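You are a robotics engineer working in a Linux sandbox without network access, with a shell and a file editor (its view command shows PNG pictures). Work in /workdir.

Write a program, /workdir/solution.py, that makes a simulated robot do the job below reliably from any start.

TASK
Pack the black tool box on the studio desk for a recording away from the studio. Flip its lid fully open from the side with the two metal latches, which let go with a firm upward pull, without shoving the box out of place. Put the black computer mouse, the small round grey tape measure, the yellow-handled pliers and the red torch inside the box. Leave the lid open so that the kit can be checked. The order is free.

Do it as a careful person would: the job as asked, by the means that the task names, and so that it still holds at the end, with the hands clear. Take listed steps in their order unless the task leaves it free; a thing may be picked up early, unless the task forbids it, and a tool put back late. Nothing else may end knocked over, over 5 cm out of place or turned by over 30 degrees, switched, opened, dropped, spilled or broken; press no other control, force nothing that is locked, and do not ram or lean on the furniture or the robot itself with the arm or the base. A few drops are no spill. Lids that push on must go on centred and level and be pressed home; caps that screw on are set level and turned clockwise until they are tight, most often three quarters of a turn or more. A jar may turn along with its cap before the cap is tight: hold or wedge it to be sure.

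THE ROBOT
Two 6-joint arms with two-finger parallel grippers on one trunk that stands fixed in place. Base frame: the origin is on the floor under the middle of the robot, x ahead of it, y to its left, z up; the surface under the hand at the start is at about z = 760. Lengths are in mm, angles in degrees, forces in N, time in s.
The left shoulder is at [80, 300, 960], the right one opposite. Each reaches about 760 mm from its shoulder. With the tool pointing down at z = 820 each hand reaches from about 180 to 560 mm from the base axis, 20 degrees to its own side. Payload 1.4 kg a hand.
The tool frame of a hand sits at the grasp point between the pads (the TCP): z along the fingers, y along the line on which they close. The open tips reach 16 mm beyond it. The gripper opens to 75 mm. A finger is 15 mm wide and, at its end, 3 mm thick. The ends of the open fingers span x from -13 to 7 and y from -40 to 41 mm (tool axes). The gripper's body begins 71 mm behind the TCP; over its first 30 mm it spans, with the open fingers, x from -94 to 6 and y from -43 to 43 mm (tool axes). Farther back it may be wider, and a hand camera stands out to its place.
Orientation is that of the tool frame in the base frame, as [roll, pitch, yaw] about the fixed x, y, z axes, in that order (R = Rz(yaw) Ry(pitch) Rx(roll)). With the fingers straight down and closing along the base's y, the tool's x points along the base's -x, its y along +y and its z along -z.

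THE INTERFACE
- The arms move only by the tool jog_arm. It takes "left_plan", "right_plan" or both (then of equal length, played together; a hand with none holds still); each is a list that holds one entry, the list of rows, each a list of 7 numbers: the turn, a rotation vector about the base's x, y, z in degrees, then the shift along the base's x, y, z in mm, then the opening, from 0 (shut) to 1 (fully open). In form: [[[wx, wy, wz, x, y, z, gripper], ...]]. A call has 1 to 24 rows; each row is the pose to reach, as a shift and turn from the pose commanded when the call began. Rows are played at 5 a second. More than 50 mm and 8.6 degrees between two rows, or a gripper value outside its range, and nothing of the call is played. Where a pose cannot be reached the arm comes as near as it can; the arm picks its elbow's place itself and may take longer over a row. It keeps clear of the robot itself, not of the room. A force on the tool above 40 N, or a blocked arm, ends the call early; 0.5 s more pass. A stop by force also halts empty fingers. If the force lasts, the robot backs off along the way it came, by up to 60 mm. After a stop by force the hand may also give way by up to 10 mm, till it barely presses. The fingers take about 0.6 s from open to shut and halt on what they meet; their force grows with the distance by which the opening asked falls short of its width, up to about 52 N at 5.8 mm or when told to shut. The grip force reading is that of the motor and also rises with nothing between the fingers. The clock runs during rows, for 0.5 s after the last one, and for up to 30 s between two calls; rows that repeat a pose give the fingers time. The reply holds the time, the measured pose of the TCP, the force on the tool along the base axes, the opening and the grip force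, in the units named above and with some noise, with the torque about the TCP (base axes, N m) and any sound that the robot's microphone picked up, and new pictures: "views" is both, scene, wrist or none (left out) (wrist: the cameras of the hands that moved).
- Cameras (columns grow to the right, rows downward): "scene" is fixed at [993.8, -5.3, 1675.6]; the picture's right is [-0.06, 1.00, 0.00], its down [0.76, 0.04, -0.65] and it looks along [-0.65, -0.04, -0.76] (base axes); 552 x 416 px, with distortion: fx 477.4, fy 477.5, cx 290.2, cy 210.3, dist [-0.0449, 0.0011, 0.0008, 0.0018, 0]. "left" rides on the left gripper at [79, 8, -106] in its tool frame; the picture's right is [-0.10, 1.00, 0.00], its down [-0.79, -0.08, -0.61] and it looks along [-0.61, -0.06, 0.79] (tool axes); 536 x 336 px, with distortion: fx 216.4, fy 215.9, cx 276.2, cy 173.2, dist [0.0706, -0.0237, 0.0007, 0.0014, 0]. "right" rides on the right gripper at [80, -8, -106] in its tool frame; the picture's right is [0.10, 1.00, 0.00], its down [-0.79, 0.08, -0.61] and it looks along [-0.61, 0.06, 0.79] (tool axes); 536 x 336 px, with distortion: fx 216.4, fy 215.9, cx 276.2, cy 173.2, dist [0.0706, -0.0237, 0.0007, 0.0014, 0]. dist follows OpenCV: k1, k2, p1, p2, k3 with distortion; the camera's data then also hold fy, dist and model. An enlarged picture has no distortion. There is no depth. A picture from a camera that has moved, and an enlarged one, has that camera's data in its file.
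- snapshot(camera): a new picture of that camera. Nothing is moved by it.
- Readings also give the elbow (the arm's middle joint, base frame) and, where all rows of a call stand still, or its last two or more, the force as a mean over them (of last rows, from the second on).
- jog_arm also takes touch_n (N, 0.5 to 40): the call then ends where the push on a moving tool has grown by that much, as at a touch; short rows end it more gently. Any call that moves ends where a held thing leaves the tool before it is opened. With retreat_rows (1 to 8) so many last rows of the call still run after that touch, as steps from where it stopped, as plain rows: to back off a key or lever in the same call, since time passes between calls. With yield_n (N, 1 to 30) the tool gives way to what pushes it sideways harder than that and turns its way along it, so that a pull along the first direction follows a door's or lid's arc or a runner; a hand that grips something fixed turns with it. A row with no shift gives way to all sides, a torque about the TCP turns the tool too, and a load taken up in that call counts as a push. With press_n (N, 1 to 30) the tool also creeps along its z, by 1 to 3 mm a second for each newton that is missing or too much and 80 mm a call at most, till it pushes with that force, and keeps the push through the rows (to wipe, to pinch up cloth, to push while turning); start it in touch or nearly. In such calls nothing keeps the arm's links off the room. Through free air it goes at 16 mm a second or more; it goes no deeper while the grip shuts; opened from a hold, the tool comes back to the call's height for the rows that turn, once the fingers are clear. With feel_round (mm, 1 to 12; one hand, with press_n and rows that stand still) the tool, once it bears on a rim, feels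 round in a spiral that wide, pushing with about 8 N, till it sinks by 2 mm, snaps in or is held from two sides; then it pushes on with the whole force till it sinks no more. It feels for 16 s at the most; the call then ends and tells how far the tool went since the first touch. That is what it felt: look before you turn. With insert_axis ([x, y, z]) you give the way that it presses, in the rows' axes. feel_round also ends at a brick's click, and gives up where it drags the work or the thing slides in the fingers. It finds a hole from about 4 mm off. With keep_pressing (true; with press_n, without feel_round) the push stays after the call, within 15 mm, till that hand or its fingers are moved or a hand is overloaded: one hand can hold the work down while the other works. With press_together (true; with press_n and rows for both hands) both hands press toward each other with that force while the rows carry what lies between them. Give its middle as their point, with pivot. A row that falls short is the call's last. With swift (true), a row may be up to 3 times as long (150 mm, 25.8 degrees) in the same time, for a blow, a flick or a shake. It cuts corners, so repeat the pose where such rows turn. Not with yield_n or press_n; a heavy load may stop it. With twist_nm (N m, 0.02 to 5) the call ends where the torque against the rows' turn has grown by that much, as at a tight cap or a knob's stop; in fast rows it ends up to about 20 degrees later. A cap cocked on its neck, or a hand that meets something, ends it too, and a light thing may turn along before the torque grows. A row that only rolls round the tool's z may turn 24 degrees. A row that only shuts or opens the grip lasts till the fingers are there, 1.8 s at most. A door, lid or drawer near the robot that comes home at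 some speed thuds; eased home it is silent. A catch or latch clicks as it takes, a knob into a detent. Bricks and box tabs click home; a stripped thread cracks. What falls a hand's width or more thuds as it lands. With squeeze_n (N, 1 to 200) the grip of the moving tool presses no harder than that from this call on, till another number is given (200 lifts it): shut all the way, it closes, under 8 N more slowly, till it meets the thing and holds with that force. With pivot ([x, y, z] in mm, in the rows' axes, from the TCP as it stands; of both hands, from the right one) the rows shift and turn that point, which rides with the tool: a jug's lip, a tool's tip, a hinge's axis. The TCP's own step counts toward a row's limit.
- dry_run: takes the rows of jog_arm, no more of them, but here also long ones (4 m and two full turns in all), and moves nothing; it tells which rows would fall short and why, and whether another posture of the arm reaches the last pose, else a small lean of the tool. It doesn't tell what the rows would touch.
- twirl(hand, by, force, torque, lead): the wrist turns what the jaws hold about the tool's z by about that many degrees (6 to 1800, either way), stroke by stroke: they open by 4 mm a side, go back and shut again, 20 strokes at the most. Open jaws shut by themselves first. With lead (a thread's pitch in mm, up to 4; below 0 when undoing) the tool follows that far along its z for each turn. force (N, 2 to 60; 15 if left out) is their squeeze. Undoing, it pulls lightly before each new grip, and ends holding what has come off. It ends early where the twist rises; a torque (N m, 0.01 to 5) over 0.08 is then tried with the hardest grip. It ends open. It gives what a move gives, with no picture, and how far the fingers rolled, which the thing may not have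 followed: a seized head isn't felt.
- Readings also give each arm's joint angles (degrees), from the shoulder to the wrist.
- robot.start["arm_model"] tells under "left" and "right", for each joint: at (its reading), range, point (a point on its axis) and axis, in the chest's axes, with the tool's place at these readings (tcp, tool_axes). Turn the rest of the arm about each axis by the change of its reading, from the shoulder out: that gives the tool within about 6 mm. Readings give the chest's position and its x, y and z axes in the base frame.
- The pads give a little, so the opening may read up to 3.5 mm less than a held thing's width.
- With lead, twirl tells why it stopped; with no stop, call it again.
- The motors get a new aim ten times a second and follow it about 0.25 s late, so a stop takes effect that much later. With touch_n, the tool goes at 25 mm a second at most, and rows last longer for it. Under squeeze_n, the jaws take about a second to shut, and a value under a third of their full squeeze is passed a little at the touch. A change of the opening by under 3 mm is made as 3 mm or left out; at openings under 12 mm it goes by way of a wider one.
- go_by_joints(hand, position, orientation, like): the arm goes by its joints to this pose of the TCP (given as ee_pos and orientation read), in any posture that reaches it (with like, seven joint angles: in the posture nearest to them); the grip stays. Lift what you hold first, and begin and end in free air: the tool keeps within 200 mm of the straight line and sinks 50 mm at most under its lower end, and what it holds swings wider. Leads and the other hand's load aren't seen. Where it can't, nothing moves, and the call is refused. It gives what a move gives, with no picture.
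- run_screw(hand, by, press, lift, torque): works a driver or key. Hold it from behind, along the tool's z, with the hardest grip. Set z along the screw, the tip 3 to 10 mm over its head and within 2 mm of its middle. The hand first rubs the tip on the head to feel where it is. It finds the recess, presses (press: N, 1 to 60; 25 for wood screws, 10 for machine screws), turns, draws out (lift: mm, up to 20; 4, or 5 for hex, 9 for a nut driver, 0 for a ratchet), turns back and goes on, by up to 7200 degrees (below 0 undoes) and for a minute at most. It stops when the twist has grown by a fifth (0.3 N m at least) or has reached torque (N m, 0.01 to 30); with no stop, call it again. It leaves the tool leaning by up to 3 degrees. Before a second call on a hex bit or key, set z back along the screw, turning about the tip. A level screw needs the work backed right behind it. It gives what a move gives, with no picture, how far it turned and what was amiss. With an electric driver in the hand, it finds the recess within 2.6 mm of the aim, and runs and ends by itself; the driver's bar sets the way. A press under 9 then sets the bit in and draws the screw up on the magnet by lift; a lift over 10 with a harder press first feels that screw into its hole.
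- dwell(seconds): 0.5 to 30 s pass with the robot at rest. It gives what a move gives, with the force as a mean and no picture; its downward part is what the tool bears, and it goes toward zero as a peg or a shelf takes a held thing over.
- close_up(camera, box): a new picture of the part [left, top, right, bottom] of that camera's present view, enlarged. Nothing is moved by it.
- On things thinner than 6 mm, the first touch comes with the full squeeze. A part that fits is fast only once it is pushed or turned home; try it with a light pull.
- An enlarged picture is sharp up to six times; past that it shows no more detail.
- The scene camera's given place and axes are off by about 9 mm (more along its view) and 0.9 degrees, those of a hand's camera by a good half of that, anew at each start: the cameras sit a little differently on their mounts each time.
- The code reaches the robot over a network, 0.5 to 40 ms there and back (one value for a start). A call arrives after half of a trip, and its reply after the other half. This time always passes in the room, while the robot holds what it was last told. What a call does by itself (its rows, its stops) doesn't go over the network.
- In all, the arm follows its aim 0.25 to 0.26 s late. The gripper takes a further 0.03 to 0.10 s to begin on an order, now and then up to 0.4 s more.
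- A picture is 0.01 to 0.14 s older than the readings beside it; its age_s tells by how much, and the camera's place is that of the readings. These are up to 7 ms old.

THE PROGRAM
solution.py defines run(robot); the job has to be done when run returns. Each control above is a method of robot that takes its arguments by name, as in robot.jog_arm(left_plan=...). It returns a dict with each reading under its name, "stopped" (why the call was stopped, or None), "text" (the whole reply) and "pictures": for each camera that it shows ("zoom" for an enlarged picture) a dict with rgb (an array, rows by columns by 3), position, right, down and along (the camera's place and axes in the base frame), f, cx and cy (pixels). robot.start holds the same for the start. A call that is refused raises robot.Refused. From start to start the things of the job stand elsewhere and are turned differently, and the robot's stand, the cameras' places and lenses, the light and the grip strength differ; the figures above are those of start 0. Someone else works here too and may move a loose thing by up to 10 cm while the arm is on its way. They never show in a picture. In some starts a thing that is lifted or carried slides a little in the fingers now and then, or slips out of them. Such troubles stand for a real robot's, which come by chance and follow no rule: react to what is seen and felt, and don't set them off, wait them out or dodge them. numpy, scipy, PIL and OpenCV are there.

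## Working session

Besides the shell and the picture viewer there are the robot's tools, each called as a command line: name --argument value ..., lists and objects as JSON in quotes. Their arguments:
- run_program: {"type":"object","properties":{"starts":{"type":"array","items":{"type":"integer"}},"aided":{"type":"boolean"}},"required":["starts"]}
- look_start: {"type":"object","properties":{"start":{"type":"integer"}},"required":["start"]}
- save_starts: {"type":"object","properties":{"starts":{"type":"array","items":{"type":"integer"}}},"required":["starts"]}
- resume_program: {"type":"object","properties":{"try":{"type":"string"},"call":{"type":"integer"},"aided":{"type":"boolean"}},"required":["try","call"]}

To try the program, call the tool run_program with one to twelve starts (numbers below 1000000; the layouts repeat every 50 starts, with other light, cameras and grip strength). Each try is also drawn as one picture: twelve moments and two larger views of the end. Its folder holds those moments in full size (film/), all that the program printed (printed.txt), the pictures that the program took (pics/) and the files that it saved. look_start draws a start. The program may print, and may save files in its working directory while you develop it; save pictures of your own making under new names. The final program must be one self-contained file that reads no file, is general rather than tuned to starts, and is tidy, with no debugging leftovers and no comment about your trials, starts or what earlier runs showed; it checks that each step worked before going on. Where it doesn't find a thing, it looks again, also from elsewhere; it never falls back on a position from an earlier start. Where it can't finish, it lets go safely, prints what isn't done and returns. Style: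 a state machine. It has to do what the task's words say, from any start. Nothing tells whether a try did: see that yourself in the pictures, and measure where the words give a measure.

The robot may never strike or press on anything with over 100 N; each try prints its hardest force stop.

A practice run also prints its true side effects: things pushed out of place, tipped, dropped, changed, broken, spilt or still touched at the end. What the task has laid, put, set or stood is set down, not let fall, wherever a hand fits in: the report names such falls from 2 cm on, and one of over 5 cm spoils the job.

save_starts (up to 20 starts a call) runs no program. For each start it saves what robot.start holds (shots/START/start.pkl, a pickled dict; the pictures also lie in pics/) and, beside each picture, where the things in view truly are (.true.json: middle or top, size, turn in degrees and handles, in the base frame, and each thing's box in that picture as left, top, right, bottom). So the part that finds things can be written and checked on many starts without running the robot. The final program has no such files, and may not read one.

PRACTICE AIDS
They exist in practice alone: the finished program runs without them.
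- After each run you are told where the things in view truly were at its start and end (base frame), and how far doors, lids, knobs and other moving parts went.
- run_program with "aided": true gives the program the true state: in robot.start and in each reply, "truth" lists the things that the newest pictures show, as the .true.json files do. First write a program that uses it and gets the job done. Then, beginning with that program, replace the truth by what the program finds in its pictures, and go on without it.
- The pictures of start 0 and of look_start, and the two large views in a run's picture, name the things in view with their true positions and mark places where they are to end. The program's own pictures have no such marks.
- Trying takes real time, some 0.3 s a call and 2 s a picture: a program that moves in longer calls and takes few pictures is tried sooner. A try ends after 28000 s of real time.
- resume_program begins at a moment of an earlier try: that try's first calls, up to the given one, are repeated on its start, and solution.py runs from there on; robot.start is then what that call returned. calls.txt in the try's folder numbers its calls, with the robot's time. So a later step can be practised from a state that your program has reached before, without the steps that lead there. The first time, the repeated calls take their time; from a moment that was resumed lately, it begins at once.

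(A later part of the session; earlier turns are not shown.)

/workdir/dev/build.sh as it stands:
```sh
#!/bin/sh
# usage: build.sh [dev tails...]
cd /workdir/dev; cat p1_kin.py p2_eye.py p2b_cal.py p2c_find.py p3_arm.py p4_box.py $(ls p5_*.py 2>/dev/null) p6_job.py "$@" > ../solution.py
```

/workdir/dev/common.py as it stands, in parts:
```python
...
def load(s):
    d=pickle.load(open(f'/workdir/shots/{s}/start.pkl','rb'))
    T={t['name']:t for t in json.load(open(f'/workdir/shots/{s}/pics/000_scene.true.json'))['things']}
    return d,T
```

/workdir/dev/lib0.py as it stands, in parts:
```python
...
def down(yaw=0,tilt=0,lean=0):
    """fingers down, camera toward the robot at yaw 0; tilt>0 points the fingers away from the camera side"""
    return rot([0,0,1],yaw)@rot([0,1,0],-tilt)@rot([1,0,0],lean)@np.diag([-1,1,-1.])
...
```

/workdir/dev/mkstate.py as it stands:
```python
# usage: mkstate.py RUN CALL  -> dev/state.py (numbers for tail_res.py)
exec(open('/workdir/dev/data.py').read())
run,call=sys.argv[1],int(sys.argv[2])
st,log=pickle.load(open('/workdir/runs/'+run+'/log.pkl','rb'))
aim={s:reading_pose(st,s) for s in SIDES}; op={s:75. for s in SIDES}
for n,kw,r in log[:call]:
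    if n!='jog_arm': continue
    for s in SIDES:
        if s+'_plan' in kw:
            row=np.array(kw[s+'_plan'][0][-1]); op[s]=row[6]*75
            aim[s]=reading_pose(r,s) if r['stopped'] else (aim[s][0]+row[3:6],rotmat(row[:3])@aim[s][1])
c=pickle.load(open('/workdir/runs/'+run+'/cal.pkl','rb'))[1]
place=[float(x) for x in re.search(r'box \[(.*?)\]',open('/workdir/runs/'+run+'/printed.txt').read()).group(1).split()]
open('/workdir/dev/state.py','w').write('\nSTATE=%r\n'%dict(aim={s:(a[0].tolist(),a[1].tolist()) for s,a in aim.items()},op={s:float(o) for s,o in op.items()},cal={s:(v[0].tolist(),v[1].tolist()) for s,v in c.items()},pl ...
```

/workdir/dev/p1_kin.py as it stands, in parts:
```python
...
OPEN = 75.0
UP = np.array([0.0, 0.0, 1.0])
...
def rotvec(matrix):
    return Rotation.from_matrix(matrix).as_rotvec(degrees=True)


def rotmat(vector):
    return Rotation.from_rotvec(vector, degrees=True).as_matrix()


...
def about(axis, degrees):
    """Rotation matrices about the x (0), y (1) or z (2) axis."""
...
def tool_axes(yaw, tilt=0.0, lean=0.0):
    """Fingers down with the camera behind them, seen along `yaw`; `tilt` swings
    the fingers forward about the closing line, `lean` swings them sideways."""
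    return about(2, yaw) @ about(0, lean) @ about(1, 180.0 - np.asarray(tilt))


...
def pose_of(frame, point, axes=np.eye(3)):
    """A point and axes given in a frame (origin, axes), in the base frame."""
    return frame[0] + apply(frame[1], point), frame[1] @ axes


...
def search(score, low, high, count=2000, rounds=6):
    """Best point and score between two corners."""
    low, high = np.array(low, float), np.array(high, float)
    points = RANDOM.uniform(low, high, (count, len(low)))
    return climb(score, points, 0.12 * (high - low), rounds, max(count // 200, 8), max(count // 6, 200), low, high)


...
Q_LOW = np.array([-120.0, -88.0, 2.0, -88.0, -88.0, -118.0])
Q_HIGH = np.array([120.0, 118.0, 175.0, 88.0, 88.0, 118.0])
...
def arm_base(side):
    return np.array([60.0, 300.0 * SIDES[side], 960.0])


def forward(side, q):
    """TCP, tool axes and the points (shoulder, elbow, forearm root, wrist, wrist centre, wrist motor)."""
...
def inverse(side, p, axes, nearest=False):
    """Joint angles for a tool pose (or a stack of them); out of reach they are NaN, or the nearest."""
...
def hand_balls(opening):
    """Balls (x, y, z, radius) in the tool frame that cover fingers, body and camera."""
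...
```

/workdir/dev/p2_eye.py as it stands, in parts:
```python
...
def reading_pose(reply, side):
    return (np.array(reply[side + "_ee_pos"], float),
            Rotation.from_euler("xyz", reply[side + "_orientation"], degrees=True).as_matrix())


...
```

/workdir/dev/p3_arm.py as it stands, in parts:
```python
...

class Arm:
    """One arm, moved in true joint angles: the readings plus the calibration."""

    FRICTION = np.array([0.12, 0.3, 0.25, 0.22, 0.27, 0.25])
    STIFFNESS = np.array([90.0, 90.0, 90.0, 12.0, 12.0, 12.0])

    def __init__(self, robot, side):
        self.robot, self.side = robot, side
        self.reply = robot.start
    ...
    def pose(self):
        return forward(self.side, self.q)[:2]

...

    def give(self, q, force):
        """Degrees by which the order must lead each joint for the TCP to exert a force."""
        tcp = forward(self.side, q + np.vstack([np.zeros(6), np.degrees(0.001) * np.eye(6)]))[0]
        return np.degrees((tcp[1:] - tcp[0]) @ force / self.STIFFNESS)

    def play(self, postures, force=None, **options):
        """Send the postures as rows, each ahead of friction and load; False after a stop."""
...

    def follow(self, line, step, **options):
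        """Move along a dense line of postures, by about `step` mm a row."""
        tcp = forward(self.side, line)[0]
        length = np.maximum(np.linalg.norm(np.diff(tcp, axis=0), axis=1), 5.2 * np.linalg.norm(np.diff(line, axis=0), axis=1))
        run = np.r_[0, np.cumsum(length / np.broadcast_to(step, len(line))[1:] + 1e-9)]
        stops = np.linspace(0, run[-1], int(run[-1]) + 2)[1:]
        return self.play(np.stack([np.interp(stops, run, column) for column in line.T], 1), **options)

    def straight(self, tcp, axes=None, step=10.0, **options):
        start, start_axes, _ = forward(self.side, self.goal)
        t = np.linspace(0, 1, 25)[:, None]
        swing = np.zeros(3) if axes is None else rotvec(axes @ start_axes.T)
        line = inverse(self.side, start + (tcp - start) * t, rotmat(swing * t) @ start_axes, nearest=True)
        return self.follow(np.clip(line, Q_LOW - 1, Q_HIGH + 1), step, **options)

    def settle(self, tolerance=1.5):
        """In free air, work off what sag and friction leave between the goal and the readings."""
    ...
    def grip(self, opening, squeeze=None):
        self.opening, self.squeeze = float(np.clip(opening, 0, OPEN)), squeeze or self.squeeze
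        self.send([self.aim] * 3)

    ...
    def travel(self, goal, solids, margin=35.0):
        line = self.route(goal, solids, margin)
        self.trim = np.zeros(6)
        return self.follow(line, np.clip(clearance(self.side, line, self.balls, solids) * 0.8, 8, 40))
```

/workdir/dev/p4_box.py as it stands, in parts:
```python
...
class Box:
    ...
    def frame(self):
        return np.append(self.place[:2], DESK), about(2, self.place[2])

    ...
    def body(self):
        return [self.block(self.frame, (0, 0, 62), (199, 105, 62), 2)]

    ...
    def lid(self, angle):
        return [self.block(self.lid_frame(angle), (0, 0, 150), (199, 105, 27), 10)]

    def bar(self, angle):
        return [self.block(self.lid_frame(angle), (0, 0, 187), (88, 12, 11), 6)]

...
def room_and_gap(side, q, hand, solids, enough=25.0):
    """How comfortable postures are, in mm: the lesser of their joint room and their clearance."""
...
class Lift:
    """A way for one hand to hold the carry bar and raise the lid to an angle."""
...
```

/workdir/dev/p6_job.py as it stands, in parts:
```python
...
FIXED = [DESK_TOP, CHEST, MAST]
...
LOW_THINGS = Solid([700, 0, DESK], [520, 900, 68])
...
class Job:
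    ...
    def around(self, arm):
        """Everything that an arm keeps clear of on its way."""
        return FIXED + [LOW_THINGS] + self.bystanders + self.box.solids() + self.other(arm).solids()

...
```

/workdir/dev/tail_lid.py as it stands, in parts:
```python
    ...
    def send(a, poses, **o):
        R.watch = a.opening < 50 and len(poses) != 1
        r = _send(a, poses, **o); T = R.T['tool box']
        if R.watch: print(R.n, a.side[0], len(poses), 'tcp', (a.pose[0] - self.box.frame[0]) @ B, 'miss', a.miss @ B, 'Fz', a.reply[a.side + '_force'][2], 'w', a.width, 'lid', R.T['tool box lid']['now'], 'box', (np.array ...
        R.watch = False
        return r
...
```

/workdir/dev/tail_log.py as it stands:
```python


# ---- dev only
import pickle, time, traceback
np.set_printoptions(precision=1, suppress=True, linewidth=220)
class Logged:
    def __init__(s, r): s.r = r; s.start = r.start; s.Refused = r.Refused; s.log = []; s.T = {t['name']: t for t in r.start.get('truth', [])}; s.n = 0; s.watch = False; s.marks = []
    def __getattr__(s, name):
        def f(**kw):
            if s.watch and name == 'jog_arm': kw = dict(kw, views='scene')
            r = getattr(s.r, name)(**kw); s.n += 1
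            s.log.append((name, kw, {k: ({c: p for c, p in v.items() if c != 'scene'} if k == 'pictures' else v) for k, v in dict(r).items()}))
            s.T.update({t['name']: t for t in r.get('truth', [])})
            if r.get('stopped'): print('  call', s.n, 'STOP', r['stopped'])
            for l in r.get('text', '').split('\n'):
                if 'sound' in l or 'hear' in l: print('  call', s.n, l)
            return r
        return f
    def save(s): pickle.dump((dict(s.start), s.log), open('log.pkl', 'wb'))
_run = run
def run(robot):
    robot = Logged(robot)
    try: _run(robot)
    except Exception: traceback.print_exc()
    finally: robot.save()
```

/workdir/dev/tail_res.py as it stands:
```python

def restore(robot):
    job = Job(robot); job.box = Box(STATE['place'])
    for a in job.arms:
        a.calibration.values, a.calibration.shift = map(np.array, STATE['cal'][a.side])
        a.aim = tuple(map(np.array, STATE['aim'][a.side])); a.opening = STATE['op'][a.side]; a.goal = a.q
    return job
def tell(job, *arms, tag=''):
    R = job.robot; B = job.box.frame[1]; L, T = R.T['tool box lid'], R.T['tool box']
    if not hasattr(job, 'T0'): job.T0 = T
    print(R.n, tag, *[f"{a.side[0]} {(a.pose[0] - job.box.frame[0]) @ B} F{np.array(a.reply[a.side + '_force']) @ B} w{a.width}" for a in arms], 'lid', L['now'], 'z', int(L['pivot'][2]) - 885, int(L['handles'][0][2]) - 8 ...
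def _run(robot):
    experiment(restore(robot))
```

```bash
cd /workdir; export OMP_NUM_THREADS=1 OPENBLAS_NUM_THREADS=1; python3 dev/mkstate.py 018_start15 55; cat > dev/x1.py <<'E'
def experiment(job):
    R = job.robot; R.watch = True; a = job.arms[0]
    a.grip(0, 200); tell(job, a)
    tcp, axes = a.pose
    def pull(f, n=2):
        rise = a.pose[0][2] - tcp[2]
        held = inverse(a.side, tcp + rise * UP, axes, nearest=True)
        a.trim += 0.6 * (held - a.q)
        ok = a.play([held] * n, force=lambda q: f * UP); tell(job, a, tag=f'pull {f} g{a.reply["left_grasp_force"]}')
        return ok
    for f in (8, 13, 17, 19, 20, 21, 22, 23, 24):
        pull(f)
        if R.T['tool box']['foot_top_z'][0] > 762: break
    for i in range(2):
        a.send([a.aim] * 24); tell(job, a, tag='hold')
    for s in (40, 30, 25, 20, 16, 13, 10):
        a.squeeze = s
        ok = a.send([a.aim] * 6); tell(job, a, tag=f'squeeze {s} g{a.reply["left_grasp_force"]}')
        if not ok or a.width < 15: break
E
dev/build.sh tail_log.py state.py tail_res.py x1.py
```

```text
(no output)
```

resume_program --try "018_start15" --call 55 --aided true

```text
start 15: the program ran to its end; ended at 140 s after 18 calls; force stops 0; side effects: none; picture: runs/019_start15/film.png
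truly, at the start (base frame, mm): tool box lid middle [551.0, 112.0, 927.0], turned to -0.0 degrees (shut 0.0, open 105.0); computer mouse middle [526.0, -243.0, 779.0], turned 44.0 degrees; tool box middle [550.0, 112.0, 821.0], turned 82.0 degrees; tape measure middle [339.0, 140.0, 793.0], turned -33.0 degrees; pliers middle [336.0, -309.0, 768.0], turned 32.0 degrees; torch middle [276.0, -26.0, 782.0], turned 100.0 degrees; tumbler middle [540.0, -410.0, 806.0], turned -90.0 degrees; mug middle [570.0, -530.0, 807.0], turned -30.0 degrees; notepad middle [430.0, 530.0, 764.0], turned -90.0 degrees; controller undo key middle [720.0, -286.0, 794.0], slid to -0.0 (shut 0.0, open 3.0); controller bounce key middle [720.0, -320.0, 794.0], slid to -0.0 (shut 0.0, open 3.0); controller stop key middle [720.0, -252.0, 794.0], slid to -0.0 (shut 0.0, open 3.0); controller play key middle [720.0, -218.0, 794.0], slid to -0.0 (shut 0.0, open 3.0); controller record key middle [720.0, -184.0, 794.0], slid to -0.0 (shut 0.0, open 3.0); controller arm key middle [720.0, -150.0, 794.0], slid to -0.0 (shut 0.0, open 3.0); transport controller middle [760.0, -270.0, 775.0], turned -90.0 degrees
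truly, at the end (base frame, mm): tool box lid middle [557.0, 110.0, 927.0], turned to -0.0 degrees (shut 0.0, open 105.0); computer mouse middle [526.0, -243.0, 779.0], turned 44.0 degrees; tool box middle [556.0, 111.0, 822.0], turned 81.0 degrees; tape measure middle [339.0, 140.0, 793.0], turned -33.0 degrees; pliers middle [336.0, -309.0, 768.0], turned 32.0 degrees; torch middle [276.0, -26.0, 782.0], turned 100.0 degrees; interface speaker pair key middle [802.0, 137.0, 814.0], slid to -0.0 (shut 0.0, open 3.0); interface mute key middle [799.0, 172.0, 814.0], slid to -0.0 (shut 0.0, open 3.0); interface monitor knob middle [844.0, 55.0, 821.0], turned to 67.5 degrees (shut 0.0, open 270.0); tumbler middle [540.0, -410.0, 806.0], turned -90.0 degrees; audio interface middle [840.0, 100.0, 785.0], turned -85.0 degrees; lid middle [640.0, 490.0, 970.0], turned -90.0 degrees; mug middle [570.0, -530.0, 807.0], turned -30.0 degrees; controller arm key middle [720.0, -150.0, 794.0], slid to -0.0 (shut 0.0, open 3.0); controller record key middle [720.0, -184.0, 794.0], slid to -0.0 (shut 0.0, open 3.0); water bottle middle [640.0, 490.0, 866.0], turned -90.0 degrees
truly, parts that move: tool box lid turns from 0 (shut) to 105 (open) degrees: -0 at the start, -0 to 0.1 on the way, -0 at the end; controller undo key slides from 0 (shut) to 3 (open) mm: -0 at the start, -0 to -0 on the way, -0 at the end; controller bounce key slides from 0 (shut) to 3 (open) mm: -0 at the start, -0 to -0 on the way, -0 at the end; controller stop key slides from 0 (shut) to 3 (open) mm: -0 at the start, -0 to -0 on the way, -0 at the end; controller play key slides from 0 (shut) to 3 (open) mm: -0 at the start, -0 to -0 on the way, -0 at the end; controller record key slides from 0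 (shut) to 3 (open) mm: -0 at the start, -0 to -0 on the way, -0 at the end; controller arm key slides from 0 (shut) to 3 (open) mm: -0 at the start, -0 to -0 on the way, -0 at the end; interface mute key slides from 0 (shut) to 3 (open) mm: -0 at the start, -0 to -0 on the way, -0 at the end
1  l [ -2.3   4.3 202. ] F[-2.5 -3.8  4.5] w22.1 lid -0.0 z 0 0 box [0. 0.] 0.0
2 pull 8 g56.7 l [ -2.1   4.1 203.7] F[-0.4  0.4 -4.7] w22.1 lid -0.0 z 0 0 box [0. 0.] 0.0
3 pull 13 g56.5 l [ -2.2   3.9 205.2] F[  1.3   3.4 -12.6] w22.1 lid 0.0 z 0 0 box [0. 0.] 0.0
4 pull 17 g56.3 l [ -1.9   2.4 206.3] F[-3.3 -9.6 -9.4] w22.1 lid 0.0 z 0 0 box [ 0.1 -1. ] 0.0
5 pull 19 g55.8 l [ -1.7   4.3 207.9] F[  0.9   3.5 -16.6] w22.1 lid 0.1 z 2 0 box [-0.3  2. ] 0.0
6 pull 20 g56.6 l [ -3.4   3.5 209.8] F[  2.7   8.2 -19.5] w22.1 lid 0.1 z 4 2 box [-1.1  0.8] 0.0
7 pull 21 g56.2 l [ -3.1   3.7 211.4] F[ -7.9 -20.9 -10.2] w22.1 lid 0.1 z 4 2 box [-2.1  0.7] 0.0
8 pull 22 g56.2 l [ -2.6   4.  211.2] F[  0.8   1.  -18.6] w22.1 lid 0.1 z 5 3 box [-2.3  1.7] 0.0
9 pull 23 g56.4 l [ -2.7   3.5 218.9] F[ -2.   -4.3 -16.2] w22.1 lid 0.1 z 11 11 box [-3.  -0.4] 0.0
10 hold l [ -2.6   3.4 219.2] F[ -0.3  -2.7 -16.7] w22.1 lid 0.1 z 11 12 box [-2.8 -1.4] 0.0
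11 hold l [ -2.4   3.2 219.4] F[ -0.2  -2.9 -16.4] w22.1 lid 0.1 z 12 12 box [-2.8 -1.4] 0.0
12 squeeze 40 g35.0 l [ -2.8   3.2 215.3] F[ -4.1 -12.3 -12.2] w22.2 lid 0.1 z 7 8 box [-2.  -0.3] 0.0
13 squeeze 30 g28.3 l [ -2.1   3.3 215.5] F[ -0.2  -1.1 -16.9] w22.2 lid 0.1 z 9 6 box [-4.3  1.4] -1.0
14 squeeze 25 g27.9 l [ -2.1   3.3 215.7] F[  0.2  -1.5 -18.8] w22.2 lid 0.1 z 9 6 box [-4.3  1.4] -1.0
15 squeeze 20 g23.1 l [ -1.5   3.3 218.8] F[  0.3   0.9 -18.5] w22.2 lid 0.1 z 13 8 box [-6.4  2.1] -1.0
16 squeeze 16 g17.2 l [ -1.3   3.1 219.2] F[ -3.5  -7.5 -13.8] w22.2 lid 0.1 z 13 8 box [-6.4  2.1] -1.0
17 squeeze 13 g17.5 l [ -1.2   3.1 219.3] F[ -2.6  -7.4 -14. ] w22.2 lid 0.1 z 13 9 box [-6.4  2.1] -1.0
  call 18 STOP stopped in row 4 (left hand): the held thing left the tool; the commanded pose is now the measured one
18 squeeze 10 g4.2 l [  6.5 -18.5 307.3] F[ 3.1 10.4 -6. ] w0.0 lid -0.0 z 0 0 box [-0.1 -6.1] -1.0
```

```bash
cd /workdir; cat > dev/x2.py <<'E'
def experiment(job):
    R = job.robot; R.watch = True; a = job.arms[0]
    a.grip(0, 200); tell(job, a)
    tcp, axes = a.pose
    def pull(f, n=2):
        rise = a.pose[0][2] - tcp[2]
        held = inverse(a.side, tcp + rise * UP, axes, nearest=True)
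        a.trim += 0.6 * (held - a.q)
        ok = a.play([held] * n, force=lambda q: f * UP); tell(job, a, tag=f'pull {f}')
        return ok
    def order(f):
        lead = a.trim + a.FRICTION * a.heading + a.give(a.goal, f * UP)
        return forward(a.side, a.goal + lead - a.calibration.values[:6])[:2]
    for f in (8, 13, 16, 17): pull(f)
    for d in (5, 10, 14, 18, 22, 26):
        poses = [order(17 + d), order(17), order(17)]
        plan = [[*rotvec(ax @ a.aim[1].T), *(p - a.aim[0]), 0] for p, ax in poses]
        t = a.reply['t']
        a.reply = R.jog_arm(left_plan=[np.round(plan, 3).tolist()], swift=True); a.aim = poses[-1]
        tell(job, a, tag=f'pulse {d} {np.linalg.norm(plan[0][3:6]):.0f}mm {a.reply["t"] - t:.1f}s')
        if a.reply['stopped'] or R.T['tool box lid']['now'] > 1: break
E
dev/build.sh tail_log.py state.py tail_res.py x2.py
```

```text
(no output)
```

resume_program --try "018_start15" --call 55 --aided true

```text
start 15: the program ran to its end; ended at 121 s after 11 calls; force stops 0; side effects: tool box lid is still touched; picture: runs/020_start15/film.png
truly, at the start (base frame, mm): tool box lid middle [551.0, 112.0, 927.0], turned to -0.0 degrees (shut 0.0, open 105.0); computer mouse middle [526.0, -243.0, 779.0], turned 44.0 degrees; tool box middle [550.0, 112.0, 821.0], turned 82.0 degrees; tape measure middle [339.0, 140.0, 793.0], turned -33.0 degrees; pliers middle [336.0, -309.0, 768.0], turned 32.0 degrees; torch middle [276.0, -26.0, 782.0], turned 100.0 degrees; tumbler middle [540.0, -410.0, 806.0], turned -90.0 degrees; mug middle [570.0, -530.0, 807.0], turned -30.0 degrees; notepad middle [430.0, 530.0, 764.0], turned -90.0 degrees; controller undo key middle [720.0, -286.0, 794.0], slid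 to -0.0 (shut 0.0, open 3.0); controller bounce key middle [720.0, -320.0, 794.0], slid to -0.0 (shut 0.0, open 3.0); controller stop key middle [720.0, -252.0, 794.0], slid to -0.0 (shut 0.0, open 3.0); controller play key middle [720.0, -218.0, 794.0], slid to -0.0 (shut 0.0, open 3.0); controller record key middle [720.0, -184.0, 794.0], slid to -0.0 (shut 0.0, open 3.0); controller arm key middle [720.0, -150.0, 794.0], slid to -0.0 (shut 0.0, open 3.0); transport controller middle [760.0, -270.0, 775.0], turned -90.0 degrees
truly, at the end (base frame, mm): tool box lid middle [553.0, 109.0, 936.0], turned to 0.0 degrees (shut 0.0, open 105.0); computer mouse middle [526.0, -243.0, 779.0], turned 44.0 degrees; tool box middle [541.0, 111.0, 831.0], turned 81.0 degrees; tape measure middle [339.0, 140.0, 793.0], turned -33.0 degrees; pliers middle [336.0, -309.0, 768.0], turned 32.0 degrees; torch middle [276.0, -26.0, 782.0], turned 100.0 degrees; interface speaker pair key middle [802.0, 137.0, 814.0], slid to -0.0 (shut 0.0, open 3.0); interface mute key middle [799.0, 172.0, 814.0], slid to -0.0 (shut 0.0, open 3.0); interface monitor knob middle [844.0, 55.0, 821.0], turned to 67.5 degrees (shut 0.0, open 270.0); audio interface middle [840.0, 100.0, 785.0], turned -85.0 degrees; controller arm key middle [720.0, -150.0, 794.0], slid to -0.0 (shut 0.0, open 3.0); controller record key middle [720.0, -184.0, 794.0], slid to -0.0 (shut 0.0, open 3.0); tumbler middle [540.0, -410.0, 806.0], turned -90.0 degrees; lid middle [640.0, 490.0, 970.0], turned -90.0 degrees; mug middle [570.0, -530.0, 807.0], turned -30.0 degrees; controller play key middle [720.0, -218.0, 794.0], slid to -0.0 (shut 0.0, open 3.0)
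truly, parts that move: tool box lid turns from 0 (shut) to 105 (open) degrees: -0 at the start, -0 to 0.1 on the way, 0 at the end; controller undo key slides from 0 (shut) to 3 (open) mm: -0 at the start, -0 to -0 on the way, -0 at the end; controller bounce key slides from 0 (shut) to 3 (open) mm: -0 at the start, -0 to -0 on the way, -0 at the end; controller stop key slides from 0 (shut) to 3 (open) mm: -0 at the start, -0 to -0 on the way, -0 at the end; controller play key slides from 0 (shut) to 3 (open) mm: -0 at the start, -0 to -0 on the way, -0 at the end; controller record key slides from 0 (shut) to 3 (open) mm: -0 at the start, -0 to -0 on the way, -0 at the end; controller arm key slides from 0 (shut) to 3 (open) mm: -0 at the start, -0 to -0 on the way, -0 at the end; interface speaker pair key slides from 0 (shut) to 3 (open) mm: -0 at the start, -0 to -0 on the way, -0 at the end
1  l [ -2.3   4.3 202. ] F[-2.5 -3.8  4.5] w22.1 lid -0.0 z 0 0 box [0. 0.] 0.0
2 pull 8 l [ -2.1   4.1 203.7] F[-0.4  0.4 -4.7] w22.1 lid -0.0 z 0 0 box [0. 0.] 0.0
3 pull 13 l [ -2.2   3.9 205.2] F[  1.3   3.4 -12.6] w22.1 lid 0.0 z 0 0 box [0. 0.] 0.0
4 pull 16 l [ -1.5   4.5 206.2] F[  4.3  11.1 -18.1] w22.1 lid 0.1 z 1 0 box [-0.1  1. ] 0.0
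5 pull 17 l [ -1.8   4.1 206.9] F[  2.7   9.  -19.6] w22.1 lid 0.1 z 1 0 box [-0.1  1. ] 0.0
6 pulse 5 25mm 1.2s l [ -2.3   4.6 207.5] F[  1.1   4.9 -16.9] w22.1 lid 0.1 z 2 0 box [-0.3  2. ] 0.0
7 pulse 10 50mm 1.1s l [ -2.6   2.3 206.2] F[ -3.4  -7.7 -10.2] w22.1 lid 0.0 z 0 0 box [-0.8 -1.1] 0.0
8 pulse 14 70mm 1.1s l [ -1.    9.1 209.6] F[ -3.1  -8.8 -10.9] w22.1 lid 0.1 z 5 0 box [-0.2  8.1] 0.0
9 pulse 18 90mm 1.3s l [ -4.3   6.7 211.1] F[  6.1  16.5 -20.3] w22.0 lid 0.1 z 9 1 box [-3.2  7.6] -1.0
10 pulse 22 110mm 1.2s l [ -3.    2.4 211.2] F[  7.4  18.5 -20.6] w22.0 lid 0.0 z 10 -1 box [-0.7  4.9] 0.0
11 pulse 26 131mm 1.1s l [ -3.7  -0.4 216.1] F[  4.1  10.  -17.3] w21.7 lid 0.0 z 20 -2 box [-2.3  8.7] -1.0
```

```bash
cd /workdir; python3 - <<'E'
s=open('dev/p3_arm.py').read()
old=s[s.index('    def give(self'):s.index('    def follow(self')]
new='''    def give(self, q, force, torque=(0, 0, 0)):
        """Degrees by which the order must lead each joint for the TCP to exert a force and a torque."""
        tcp, axes, _ = forward(self.side, q + np.vstack([np.zeros(6), np.degrees(0.001) * np.eye(6)]))
        effort = (tcp[1:] - tcp[0]) @ force + 1000 * np.radians(rotvec(axes[1:] @ axes[0].T)) @ torque
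        return np.degrees(effort / self.STIFFNESS)

    def order(self, q, *effort):
        """The pose to ask for to get to a posture, ahead of friction and load."""
        self.heading = np.clip(self.heading + (q - self.goal) / 0.15, -1, 1)
        self.goal = q
        lead = self.trim + self.FRICTION * self.heading + self.give(q, *(effort or [self.weight * UP]))
        return forward(self.side, np.clip(q + lead - self.calibration.values[:6], Q_LOW - 1.5, Q_HIGH + 1.5))[:2]

    def play(self, postures, **options):
        return jog({self: [self.order(q) for q in postures]}, **options)

'''
s=s.replace(old,new).replace('self.send([self.aim] * 3)','jog({self: [self.aim] * 3})')
s=s.replace('''class Arm:''','''def jog(orders, **options):
    """Play equally long lists of poses on one or both arms; False after a stop."""
    arms = list(orders)
    rows, last = [], [arm.aim for arm in arms]
    for poses in zip(*orders.values()):
        steps = [(new[0] - old[0], rotvec(new[1] @ old[1].T)) for new, old in zip(poses, last)]
        parts = int(max(max(np.linalg.norm(shift) / 48, np.linalg.norm(swing) / 8.4) for shift, swing in steps)) + 1
        rows += [[(old[0] + shift * t, rotmat(swing * t) @ old[1]) for old, (shift, swing) in zip(last, steps)]
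                 for t in np.arange(1, parts + 1) / parts]
        last = poses
    if len(arms) == 1 and arms[0].squeeze:
        options["squeeze_n"] = arms[0].squeeze
    for i in range(0, len(rows), 24):
        parts = dict(zip(arms, zip(*rows[i:i + 24])))
        plans = {arm.side + "_plan": [np.round([[*rotvec(axes @ arm.aim[1].T), *(tcp - arm.aim[0]), arm.opening / OPEN]
                                                for tcp, axes in part], 4).tolist()] for arm, part in parts.items()}
        reply = arms[0].robot.jog_arm(**plans, **options)
        for arm, part in parts.items():
            arm.reply, arm.aim = reply, part[-1]
            if reply["stopped"]:
                arm.aim, arm.goal, arm.trim = reading_pose(reply, arm.side), arm.q, np.zeros(6)
        if reply["stopped"]:
            return False
    return True


class Arm:''')
open('dev/p3_arm.py','w').write(s)
s=open('dev/p4_box.py').read()
s+='''

class Hold:
    """A way for the shut fingers of the other hand to bear on an end wall and hold the box down."""

    LOW, HIGH = (-80, -60, -10, -180), (-35, 60, 60, 180)

    def __init__(self, box, side, solids):
        self.box, self.side, self.solids = box, side, solids
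        ends = [pose_of(box.frame, (199 * end, 0, 0))[0] for end in (-1, 1)]
        self.end = 2 * np.argmin(np.linalg.norm(ends - arm_base(side), axis=1)) - 1
        self.inward = -self.end * box.frame[1][:, 0]
        self.choice, self.value = search(self.score, self.LOW, self.HIGH, 2000, 5)

    def poses(self, back=0.0, choices=None):
        across, heading, dip, roll = (self.choice if choices is None else choices).T
        tip = pose_of(self.box.frame, np.stack([0 * across + 199 * self.end, across, 0 * across + 103], -1))[0]
        axes = tool_axes(self.box.place[2] + 90 * (self.end + 1) + heading, 90 - dip) @ about(2, roll)
        tips = hand_balls(0)[:4]
        depth = (np.swapaxes(axes @ tips[:, :3].T, -1, -2) @ self.inward + tips[:, 3]).max(-1)
        return tip - 14 * axes[..., 2] - np.multiply.outer(depth - 14 * axes[..., 2] @ self.inward + back, self.inward), axes

    def posture(self, back=0.0, choices=None):
        return inverse(self.side, *self.poses(back, choices))

    def score(self, choices):
        hand, box = hand_balls(0), self.box.body() + self.box.lid(0) + self.box.lid(20)
        values = [room_and_gap(self.side, self.posture(back, choices), hand[12:], self.solids + box) for back in (0, 25)]
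        across, heading, dip, _ = choices.T
        return np.min(values, 0) - 0.1 * (across + 80) - (heading / 20) ** 2 - ((dip - 30) / 15) ** 2
'''
open('dev/p4_box.py','w').write(s)
E
python3 dev/mkstate.py 018_start15 48; cat > dev/x3.py <<'E'
def experiment(job):
    R = job.robot; box = job.box; B = box.frame[1]
    a, h = job.arms
    solids = FIXED + [LOW_THINGS]
    end = Hold(box, h.side, solids).end
    Lift.LOW, Lift.HIGH = (-1, -45, -10, -48, 35 * end - 1), (1, 50, 10, 48, 35 * end + 1)
    lift = Lift(box, a.side, 30, solids)
    hold = Hold(box, h.side, solids + a.solids(lift.posture(0)) + a.solids(lift.posture(20)))
    print(lift.choice, lift.value, hold.end, hold.choice, hold.value)
    h.opening = 0.; h.travel(hold.posture(25), job.around(h)); h.settle()
    h.straight(*hold.poses(4), step=5); h.settle()
    a.opening = 45.; a.travel(lift.posture(0, 30), job.around(a)); a.settle()
    a.straight(*lift.poses(0), step=6); R.watch = True; a.grip(0, 200); tell(job, a, h)
    qa, qh = a.q, hold.posture(0)
    y = hold.choice[0]
    def apply_(P, D, F, M):
        fa = -P * hold.inward + F * UP; ta = -M * B[:, 0]
        ok = jog({a: [a.order(qa, fa, ta)] * 3, h: [h.order(qh, P * hold.inward - D * UP)] * 3})
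        tell(job, a, h, tag=f'P{P} D{D} F{F} M{M}')
        print('    turn', rotvec(a.pose[1] @ forward(a.side, qa)[1].T) @ B, 'ax', R.T['tool box lid']['axis'][2])
        return ok and R.T['tool box lid']['now'] < 1
    for e in ((5, 0, 0, 0), (10, 2, 4, 0), (12, 5, 9, .4), (12, 7, 12, .8), (12, 8, 14, 1.1), (12, 9, 16, 1.3), (12, 10, 18, 1.5), (14, 12, 20, 1.7)):
        if not apply_(*e): break
    for F in (10, 8, 6, 4): apply_(0, 0, F, 0)
E
dev/build.sh tail_log.py state.py tail_res.py x3.py
```

```text
(no output)
```

resume_program --try "018_start15" --call 48 --aided true

```text
start 15: the program ran to its end; ended at 112 s after 17 calls; force stops 0; side effects: tool box is still touched; tool box lid is still touched; picture: runs/021_start15/film.png
truly, at the start (base frame, mm): tool box lid middle [551.0, 112.0, 927.0], turned to -0.0 degrees (shut 0.0, open 105.0); computer mouse middle [526.0, -243.0, 779.0], turned 44.0 degrees; tool box middle [550.0, 112.0, 821.0], turned 82.0 degrees; tape measure middle [339.0, 140.0, 793.0], turned -33.0 degrees; pliers middle [336.0, -309.0, 768.0], turned 32.0 degrees; torch middle [276.0, -26.0, 782.0], turned 100.0 degrees; tumbler middle [540.0, -410.0, 806.0], turned -90.0 degrees; mug middle [570.0, -530.0, 807.0], turned -30.0 degrees; notepad middle [430.0, 530.0, 764.0], turned -90.0 degrees; controller undo key middle [720.0, -286.0, 794.0], slid to -0.0 (shut 0.0, open 3.0); controller bounce key middle [720.0, -320.0, 794.0], slid to -0.0 (shut 0.0, open 3.0); controller stop key middle [720.0, -252.0, 794.0], slid to -0.0 (shut 0.0, open 3.0); controller play key middle [720.0, -218.0, 794.0], slid to -0.0 (shut 0.0, open 3.0); controller record key middle [720.0, -184.0, 794.0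], slid to -0.0 (shut 0.0, open 3.0); controller arm key middle [720.0, -150.0, 794.0], slid to -0.0 (shut 0.0, open 3.0); transport controller middle [760.0, -270.0, 775.0], turned -90.0 degrees
truly, at the end (base frame, mm): tool box lid middle [554.0, 109.0, 927.0], turned to -0.0 degrees (shut 0.0, open 105.0); computer mouse middle [526.0, -243.0, 779.0], turned 44.0 degrees; tool box middle [553.0, 109.0, 822.0], turned 83.0 degrees; tape measure middle [339.0, 140.0, 793.0], turned -33.0 degrees; pliers middle [336.0, -309.0, 768.0], turned 32.0 degrees; torch middle [276.0, -26.0, 782.0], turned 100.0 degrees; controller arm key middle [720.0, -150.0, 794.0], slid to -0.0 (shut 0.0, open 3.0); controller record key middle [720.0, -184.0, 794.0], slid to -0.0 (shut 0.0, open 3.0); controller play key middle [720.0, -218.0, 794.0], slid to -0.0 (shut 0.0, open 3.0); controller stop key middle [720.0, -252.0, 794.0], slid to -0.0 (shut 0.0, open 3.0); controller undo key middle [720.0, -286.0, 794.0], slid to -0.0 (shut 0.0, open 3.0); transport controller middle [760.0, -270.0, 775.0], turned -90.0 degrees; controller bounce key middle [720.0, -320.0, 794.0], slid to -0.0 (shut 0.0, open 3.0); controller track knob middle [790.0, -270.0, 800.0], turned to 0.0 degrees (shut 0.0, open 270.0); interface monitor knob middle [844.0, 55.0, 821.0], turned to 67.5 degrees (shut 0.0, open 270.0); interface speaker pair key middle [802.0, 137.0, 814.0], slid to -0.0 (shut 0.0, open 3.0)
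truly, parts that move: tool box lid turns from 0 (shut) to 105 (open) degrees: -0 at the start, -0 to -0 on the way, -0 at the end; controller undo key slides from 0 (shut) to 3 (open) mm: -0 at the start, -0 to -0 on the way, -0 at the end; controller bounce key slides from 0 (shut) to 3 (open) mm: -0 at the start, -0 to -0 on the way, -0 at the end; controller stop key slides from 0 (shut) to 3 (open) mm: -0 at the start, -0 to -0 on the way, -0 at the end; controller play key slides from 0 (shut) to 3 (open) mm: -0 at the start, -0 to -0 on the way, -0 at the end; controller record key slides from 0 (shut) to 3 (open) mm: -0 at the start, -0 to -0 on the way, -0 at the end; controller arm key slides from 0 (shut) to 3 (open) mm: -0 at the start, -0 to -0 on the way, -0 at the end; interface mute key slides from 0 (shut) to 3 (open) mm: -0 at the start, -0 to -0 on the way, -0 at the end
[ -0.3 -16.8 -10.   -3.7 -34.1] 11.986909183847226 -1 [-80.   -2.3  30.7  44.2] 24.98503965987818
8  l [-32.   4. 202.] F[ 1.  -7.4  5.6] w22.2 r [-219.3  -80.   110.1] F[-2.1  8.8 -0.2] w0.0 lid -0.0 z 0 0 box [0. 0.] 0.0
9 P5 D0 F0 M0 l [-33.5   4.8 202.4] F[ 4.8  5.6 -2.3] w22.2 r [-214.2  -77.9  104. ] F[-4.4  3.8 -0.2] w0.0 lid -0.0 z 0 0 box [0. 0.] 0.0
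    turn [ 0.1  0.1 -0.2] ax 0.0
10 P10 D2 F4 M0 l [-35.7   4.8 203.7] F[ 8.6  4.  -3.8] w22.2 r [-212.6  -77.   102.4] F[-7.8  6.5  0.3] w0.0 lid -0.0 z 0 0 box [0. 0.] 0.0
    turn [ 0.   0.4 -0.4] ax 0.0
11 P12 D5 F9 M0.4 l [-37.    3.9 205.2] F[10.3  4.6 -8.6] w22.2 r [-211.3  -69.8   83. ] F[-8.8  8.5  0.3] w0.0 lid 0.0 z 0 0 box [-1.  -0.1] 0.0
    turn [-0.2  0.6 -0.4] ax 0.0
12 P12 D7 F12 M0.8 l [-38.3   3.1 206.3] F[  8.   -0.2 -10.6] w22.2 r [-211.8  -68.8   76.5] F[-8.2  4.7  0.8] w0.0 lid 0.0 z 0 0 box [-1.8 -1.3] 1.0
    turn [-0.6  0.8 -0.3] ax 0.0
  call 13 STOP stopped in row 3 (left hand): the arm was blocked; the commanded pose is now the measured one
13 P12 D8 F14 M1.1 l [-35.8   0.8 202.7] F[ 1.1 -0.3 -1.5] w22.2 r [-215.8  -64.9   61.2] F[-0.7  0.1  0.2] w0.0 lid -0.0 z 0 0 box [-3.7 -2.6] 1.0
    turn [-0.9  0.1  0.5] ax 0.0
14 P0 D0 F10 M0 l [-32.5   1.1 204.8] F[ -0.4   8.  -11.2] w22.2 r [-218.   -82.   107.7] F[ 0.9 -8.4 -0.8] w0.0 lid 0.0 z 0 0 box [-2.7 -2.4] 1.0
    turn [-1.   0.2  0.3] ax 0.0
15 P0 D0 F8 M0 l [-32.5   1.  204.5] F[-2.2 -5.9 -4.2] w22.2 r [-218.   -82.   107.8] F[-0.  -8.  -0.6] w0.0 lid 0.0 z 0 0 box [-2.7 -2.4] 1.0
    turn [-0.9  0.2  0.3] ax 0.0
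16 P0 D0 F6 M0 l [-32.1   1.2 204.1] F[-0.5  1.4 -5.5] w22.2 r [-218.   -82.   107.9] F[-0.3 -8.1 -0.5] w0.0 lid 0.0 z 0 0 box [-2.7 -2.4] 1.0
    turn [-0.6  0.2  0.3] ax 0.0
17 P0 D0 F4 M0 l [-32.7   1.3 203.7] F[-1.1 -8.5 -0.2] w22.2 r [-218.   -82.   107.9] F[ 0.4 -8.7 -1.2] w0.0 lid -0.0 z 0 0 box [-2.7 -2.4] 1.0
    turn [-0.7  0.1  0.3] ax 0.0
```

```bash
cd /workdir
cat > dev/x4.py <<'E'
def experiment(job):
    R = job.robot; box = job.box; B = box.frame[1]
    a, h = job.arms
    solids = FIXED + [LOW_THINGS]
    Lift.LOW, Lift.HIGH = (-1, -45, -10, -48, -1), (1, 50, 10, 48, 1)
    lift = Lift(box, a.side, 30, solids)
    other = solids + a.solids(lift.posture(0)) + a.solids(lift.posture(10))
    def poses(c, back):
        x, heading, dip, roll = c.T
        axes = tool_axes(box.place[2] - 90 + heading, 90 - dip) @ about(2, roll)
        tip = pose_of(box.frame, np.stack([x, 0 * x + 104 + back, 0 * x + 112], -1))[0]
        return tip - 16 * axes[..., 2], axes
    def score(c):
        v = [room_and_gap(h.side, inverse(h.side, *poses(c, b)), hand_balls(0)[12:], other + box.solids()) for b in (0, 60)]
        return np.min(v, 0) - (c[:, 0] / 30) ** 2 - (c[:, 1] / 20) ** 2 - (c[:, 2] / 20) ** 2
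    c, v = search(score, (-120, -60, -10, -180), (120, 60, 60, 180)); print(c, v)
    h.opening = 0.; h.travel(inverse(h.side, *poses(c, 60)), job.around(h)); h.settle()
    a.opening = 45.; a.travel(lift.posture(0, 30), job.around(a)); a.settle()
    a.straight(*lift.poses(0), step=6); R.watch = True; a.grip(0, 200); tell(job, a, h)
    tcp, axes = a.pose
    for f in (8, 13, 16, 18, 19, 20, 21, 22, 23):
        rise = a.pose[0][2] - tcp[2]
        if rise > 8: break
        held = inverse(a.side, tcp + rise * UP, axes, nearest=True)
        a.trim += 0.6 * (held - a.q)
        jog({a: [a.order(held, f * UP, -0.15 * B[:, 0])] * 2}); tell(job, a, tag=f'pull {f}')
    for backs in ((45, 30, 15, 0, -8, 20, 60), (30, 0, -10, 30, 60), (15, -15, 30, 60), (-15, 30, 60), (-35, 60), (-60, 60)):
        pp = [h.order(inverse(h.side, *poses(c, b))) for b in backs]
        plan = [[*rotvec(ax @ h.aim[1].T), *(p - h.aim[0]), 0] for p, ax in pp]
        a.reply = h.reply = R.jog_arm(right_plan=[np.round(plan, 3).tolist()], swift=True); h.aim = pp[-1]
        tell(job, a, h, tag=f'tap {backs}')
        if a.reply['stopped'] or R.T['tool box lid']['now'] > 1: break
E
dev/build.sh tail_log.py state.py tail_res.py x4.py
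```

```text
(no output)
```

resume_program --try "018_start15" --call 48 --aided true

```text
start 15: the program ran to its end; ended at 115 s after 20 calls; force stops 0; side effects: tool box lid is still touched; picture: runs/022_start15/film.png
truly, at the start (base frame, mm): tool box lid middle [551.0, 112.0, 927.0], turned to -0.0 degrees (shut 0.0, open 105.0); computer mouse middle [526.0, -243.0, 779.0], turned 44.0 degrees; tool box middle [550.0, 112.0, 821.0], turned 82.0 degrees; tape measure middle [339.0, 140.0, 793.0], turned -33.0 degrees; pliers middle [336.0, -309.0, 768.0], turned 32.0 degrees; torch middle [276.0, -26.0, 782.0], turned 100.0 degrees; tumbler middle [540.0, -410.0, 806.0], turned -90.0 degrees; mug middle [570.0, -530.0, 807.0], turned -30.0 degrees; notepad middle [430.0, 530.0, 764.0], turned -90.0 degrees; controller undo key middle [720.0, -286.0, 794.0], slid to -0.0 (shut 0.0, open 3.0); controller bounce key middle [720.0, -320.0, 794.0], slid to -0.0 (shut 0.0, open 3.0); controller stop key middle [720.0, -252.0, 794.0], slid to -0.0 (shut 0.0, open 3.0); controller play key middle [720.0, -218.0, 794.0], slid to -0.0 (shut 0.0, open 3.0); controller record key middle [720.0, -184.0, 794.0], slid to -0.0 (shut 0.0, open 3.0); controller arm key middle [720.0, -150.0, 794.0], slid to -0.0 (shut 0.0, open 3.0); transport controller middle [760.0, -270.0, 775.0], turned -90.0 degrees
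truly, at the end (base frame, mm): tool box lid middle [572.0, 107.0, 954.0], turned to 14.6 degrees (shut 0.0, open 105.0); tool box middle [584.0, 105.0, 823.0], turned 83.0 degrees; tape measure middle [339.0, 140.0, 793.0], turned -33.0 degrees; pliers middle [336.0, -309.0, 768.0], turned 32.0 degrees; torch middle [276.0, -26.0, 782.0], turned 100.0 degrees; interface speaker pair key middle [802.0, 137.0, 814.0], slid to -0.0 (shut 0.0, open 3.0); interface mute key middle [799.0, 172.0, 814.0], slid to -0.0 (shut 0.0, open 3.0); interface monitor knob middle [844.0, 55.0, 821.0], turned to 67.5 degrees (shut 0.0, open 270.0); audio interface middle [840.0, 100.0, 785.0], turned -85.0 degrees; controller arm key middle [720.0, -150.0, 794.0], slid to -0.0 (shut 0.0, open 3.0); lid middle [640.0, 490.0, 970.0], turned -90.0 degrees; controller record key middle [720.0, -184.0, 794.0], slid to -0.0 (shut 0.0, open 3.0); notepad middle [430.0, 530.0, 764.0], turned -90.0 degrees; water bottle middle [640.0, 490.0, 866.0], turned -90.0 degrees; controller play key middle [720.0, -218.0, 794.0], slid to -0.0 (shut 0.0, open 3.0); controller stop key middle [720.0, -252.0, 794.0], slid to -0.0 (shut 0.0, open 3.0)
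truly, parts that move: tool box lid turns from 0 (shut) to 105 (open) degrees: -0 at the start, -0 to 14.6 on the way, 14.6 at the end; controller undo key slides from 0 (shut) to 3 (open) mm: -0 at the start, -0 to -0 on the way, -0 at the end; controller bounce key slides from 0 (shut) to 3 (open) mm: -0 at the start, -0 to -0 on the way, -0 at the end; controller stop key slides from 0 (shut) to 3 (open) mm: -0 at the start, -0 to -0 on the way, -0 at the end; controller play key slides from 0 (shut) to 3 (open) mm: -0 at the start, -0 to -0 on the way, -0 at the end; controller record key slides from 0 (shut) to 3 (open) mm: -0 at the start, -0 to -0 on the way, -0 at the end; controller arm key slides from 0 (shut) to 3 (open) mm: -0 at the start, -0 to -0 on the way, -0 at the end; interface mute key slides from 0 (shut) to 3 (open) mm: -0 at the start, -0 to -0 on the way, -0 at the end
[ -1.1  -3.   12.7 -74.6] 24.5720551516738
8  l [  4.9   4.6 201.9] F[ 2.2  7.3 -0.7] w22.2 r [  0.7 179.2 115.4] F[ 2.3  0.2 -0.1] w0.0 lid -0.0 z 0 0 box [0. 0.] 0.0
9 pull 8 l [  6.4   4.  203.8] F[ 0.1  8.6 -9.3] w22.2 lid 0.0 z 0 0 box [0. 0.] 0.0
10 pull 13 l [  5.1   4.3 205. ] F[  1.1  12.2 -13.3] w22.2 lid 0.0 z 0 0 box [0. 0.] 0.0
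11 pull 16 l [  5.3   4.  206.1] F[  0.2   1.1 -12. ] w22.1 lid 0.1 z 0 0 box [0. 0.] 0.0
12 pull 18 l [  5.    4.8 207. ] F[  0.7  10.3 -18.1] w22.1 lid 0.1 z 0 0 box [1.  0.1] 0.0
13 pull 19 l [  4.9   4.7 209. ] F[ -0.3   8.8 -19.5] w22.1 lid 0.1 z 2 2 box [1.  0.1] 0.0
14 pull 20 l [  5.1   4.  213. ] F[ -0.1   5.1 -18.2] w22.1 lid 0.1 z 5 6 box [ 2.1 -0.7] 1.0
15 tap (45, 30, 15, 0, -8, 20, 60) l [  5.3   2.2 213.4] F[  0.4  -0.2 -15.7] w22.1 r [ -3.  180.  105.2] F[ 9.4  0.7 -2.2] w0.0 lid 0.1 z 4 8 box [ 1.7 -4.8] 1.0
16 tap (30, 0, -10, 30, 60) l [  5.2   3.1 213.3] F[ -0.2  -1.2 -16. ] w22.1 r [ -3.6 180.7 103.4] F[-5.9 -0.9 -0.3] w0.0 lid 0.1 z 4 7 box [ 2.6 -3.7] 1.0
17 tap (15, -15, 30, 60) l [  5.3   3.6 213.4] F[  0.4  -1.9 -15.2] w22.1 r [ -3.1 181.  104.2] F[-0.8 -0.4 -1.2] w0.0 lid 0.1 z 4 7 box [ 2.4 -2.7] 1.0
18 tap (-15, 30, 60) l [  5.2   2.6 213.6] F[  0.6  -1.8 -16.6] w22.1 r [ -0.8 181.6 109.3] F[-5.6 -0.3  1.6] w0.0 lid 0.1 z 4 8 box [ 2.7 -4.6] 1.0
19 tap (-35, 60) l [  5.6   4.2 213.7] F[ -0.2  -9.  -13.9] w22.1 r [  6.4 187.2 114.8] F[ 9.5  1.  -2.3] w0.0 lid 0.1 z 2 9 box [ 1.6 -3.8] 1.0
20 tap (-60, 60) l [  2.   -9.2 233.1] F[  0.8   5.1 -13.1] w21.8 r [ -0.1 185.9 104.3] F[ 5.3  1.3 -3.1] w0.0 lid 14.6 z 2 53 box [ -1.8 -34.7] 1.0
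```

```bash
cd /workdir
python3 - <<'E'
s=open('/workdir/dev/p4_box.py').read()
s=s[:s.index('class Hold:')]+'''class Knock:
    """A way for the shut fingers of the other hand to knock on the lid beside its hinge."""

    LOW, HIGH = (-150, -110, -10, -45), (150, 110, 65, 45)
    HEIGHT = 70.0

    def __init__(self, box, side, solids):
        self.box, self.side, self.solids = box, side, solids
        self.choice, self.value = search(self.score, self.LOW, self.HIGH, 2500, 6)

    def poses(self, height, choices=None):
        along, heading, tilt, lean = (self.choice if choices is None else choices).T
        tip = pose_of(self.box.frame, np.stack([along, 0 * along + 84, 0 * along + self.box.LID_TOP + height], -1))[0]
        axes = tool_axes(heading, tilt, lean)
        return tip - 16 * axes[..., 2], axes

    def posture(self, height, choices=None):
        return inverse(self.side, *self.poses(height, choices))

    def score(self, choices):
        hand, box = hand_balls(0)[12:], self.box.lid(0) + self.box.bar(0)
        values = [room_and_gap(self.side, self.posture(height, choices), hand, self.solids + box) for height in (0, self.HEIGHT)]
        slant = np.degrees(np.arccos(-self.poses(0, choices)[1][:, 2, 2]))
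        return np.min(values, 0) - (choices[:, 0] / 50) ** 2 - (slant / 20) ** 2
'''
open('/workdir/dev/p4_box.py','w').write(s)
E
cat > dev/x5.py <<'E'
def experiment(job):
    R = job.robot; box = job.box; B = box.frame[1]
    a, h = job.arms
    solids = FIXED + [LOW_THINGS]
    lift = Lift(box, a.side, 20, solids)
    knock = Knock(box, h.side, solids + a.solids(lift.posture(0)) + a.solids(lift.posture(20)))
    print(lift.choice, knock.choice, knock.value)
    a.opening = 45.; a.travel(lift.posture(0, 30), job.around(a)); a.settle()
    a.straight(*lift.poses(0), step=6); R.watch = True; a.grip(0, 200); tell(job, a); R.watch = False
    h.opening = 0.; h.travel(knock.posture(70), job.around(h)); h.settle(); R.watch = True
    tcp, axes = a.pose
    for f in (8, 14, 18, 19, 20, 21, 22, 23, 24, 25):
        rise = a.pose[0][2] - tcp[2]
        if rise > 12: break
        held = inverse(a.side, tcp + rise * UP, axes, nearest=True)
        a.trim += 0.6 * (held - a.q)
        jog({a: [a.order(held, f * UP, -0.15 * B[:, 0])] * 2})
    tell(job, a, tag=f'pull {f}')
    for depth in (0, 15, 30, 45, 60, 75):
        pp = [h.order(knock.posture(b)) for b in (-depth, 70, 70)]
        plan = [[*rotvec(ax @ h.aim[1].T), *(p - h.aim[0]), 0] for p, ax in pp]
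        a.reply = h.reply = R.jog_arm(right_plan=[np.round(plan, 3).tolist()], swift=True); h.aim = pp[-1]
        tell(job, a, h, tag=f'tap {depth}')
        if a.reply['stopped'] or R.T['tool box lid']['now'] > 1: break
    a.trim[:] = 0
    for f in (12, 9, 7, 5, 3):
        jog({a: [a.order(lift.posture(10), f * UP)] * 2}); tell(job, a, tag=f'pull {f}')
E
dev/build.sh tail_log.py state.py tail_res.py x5.py
```

```text
(no output)
```

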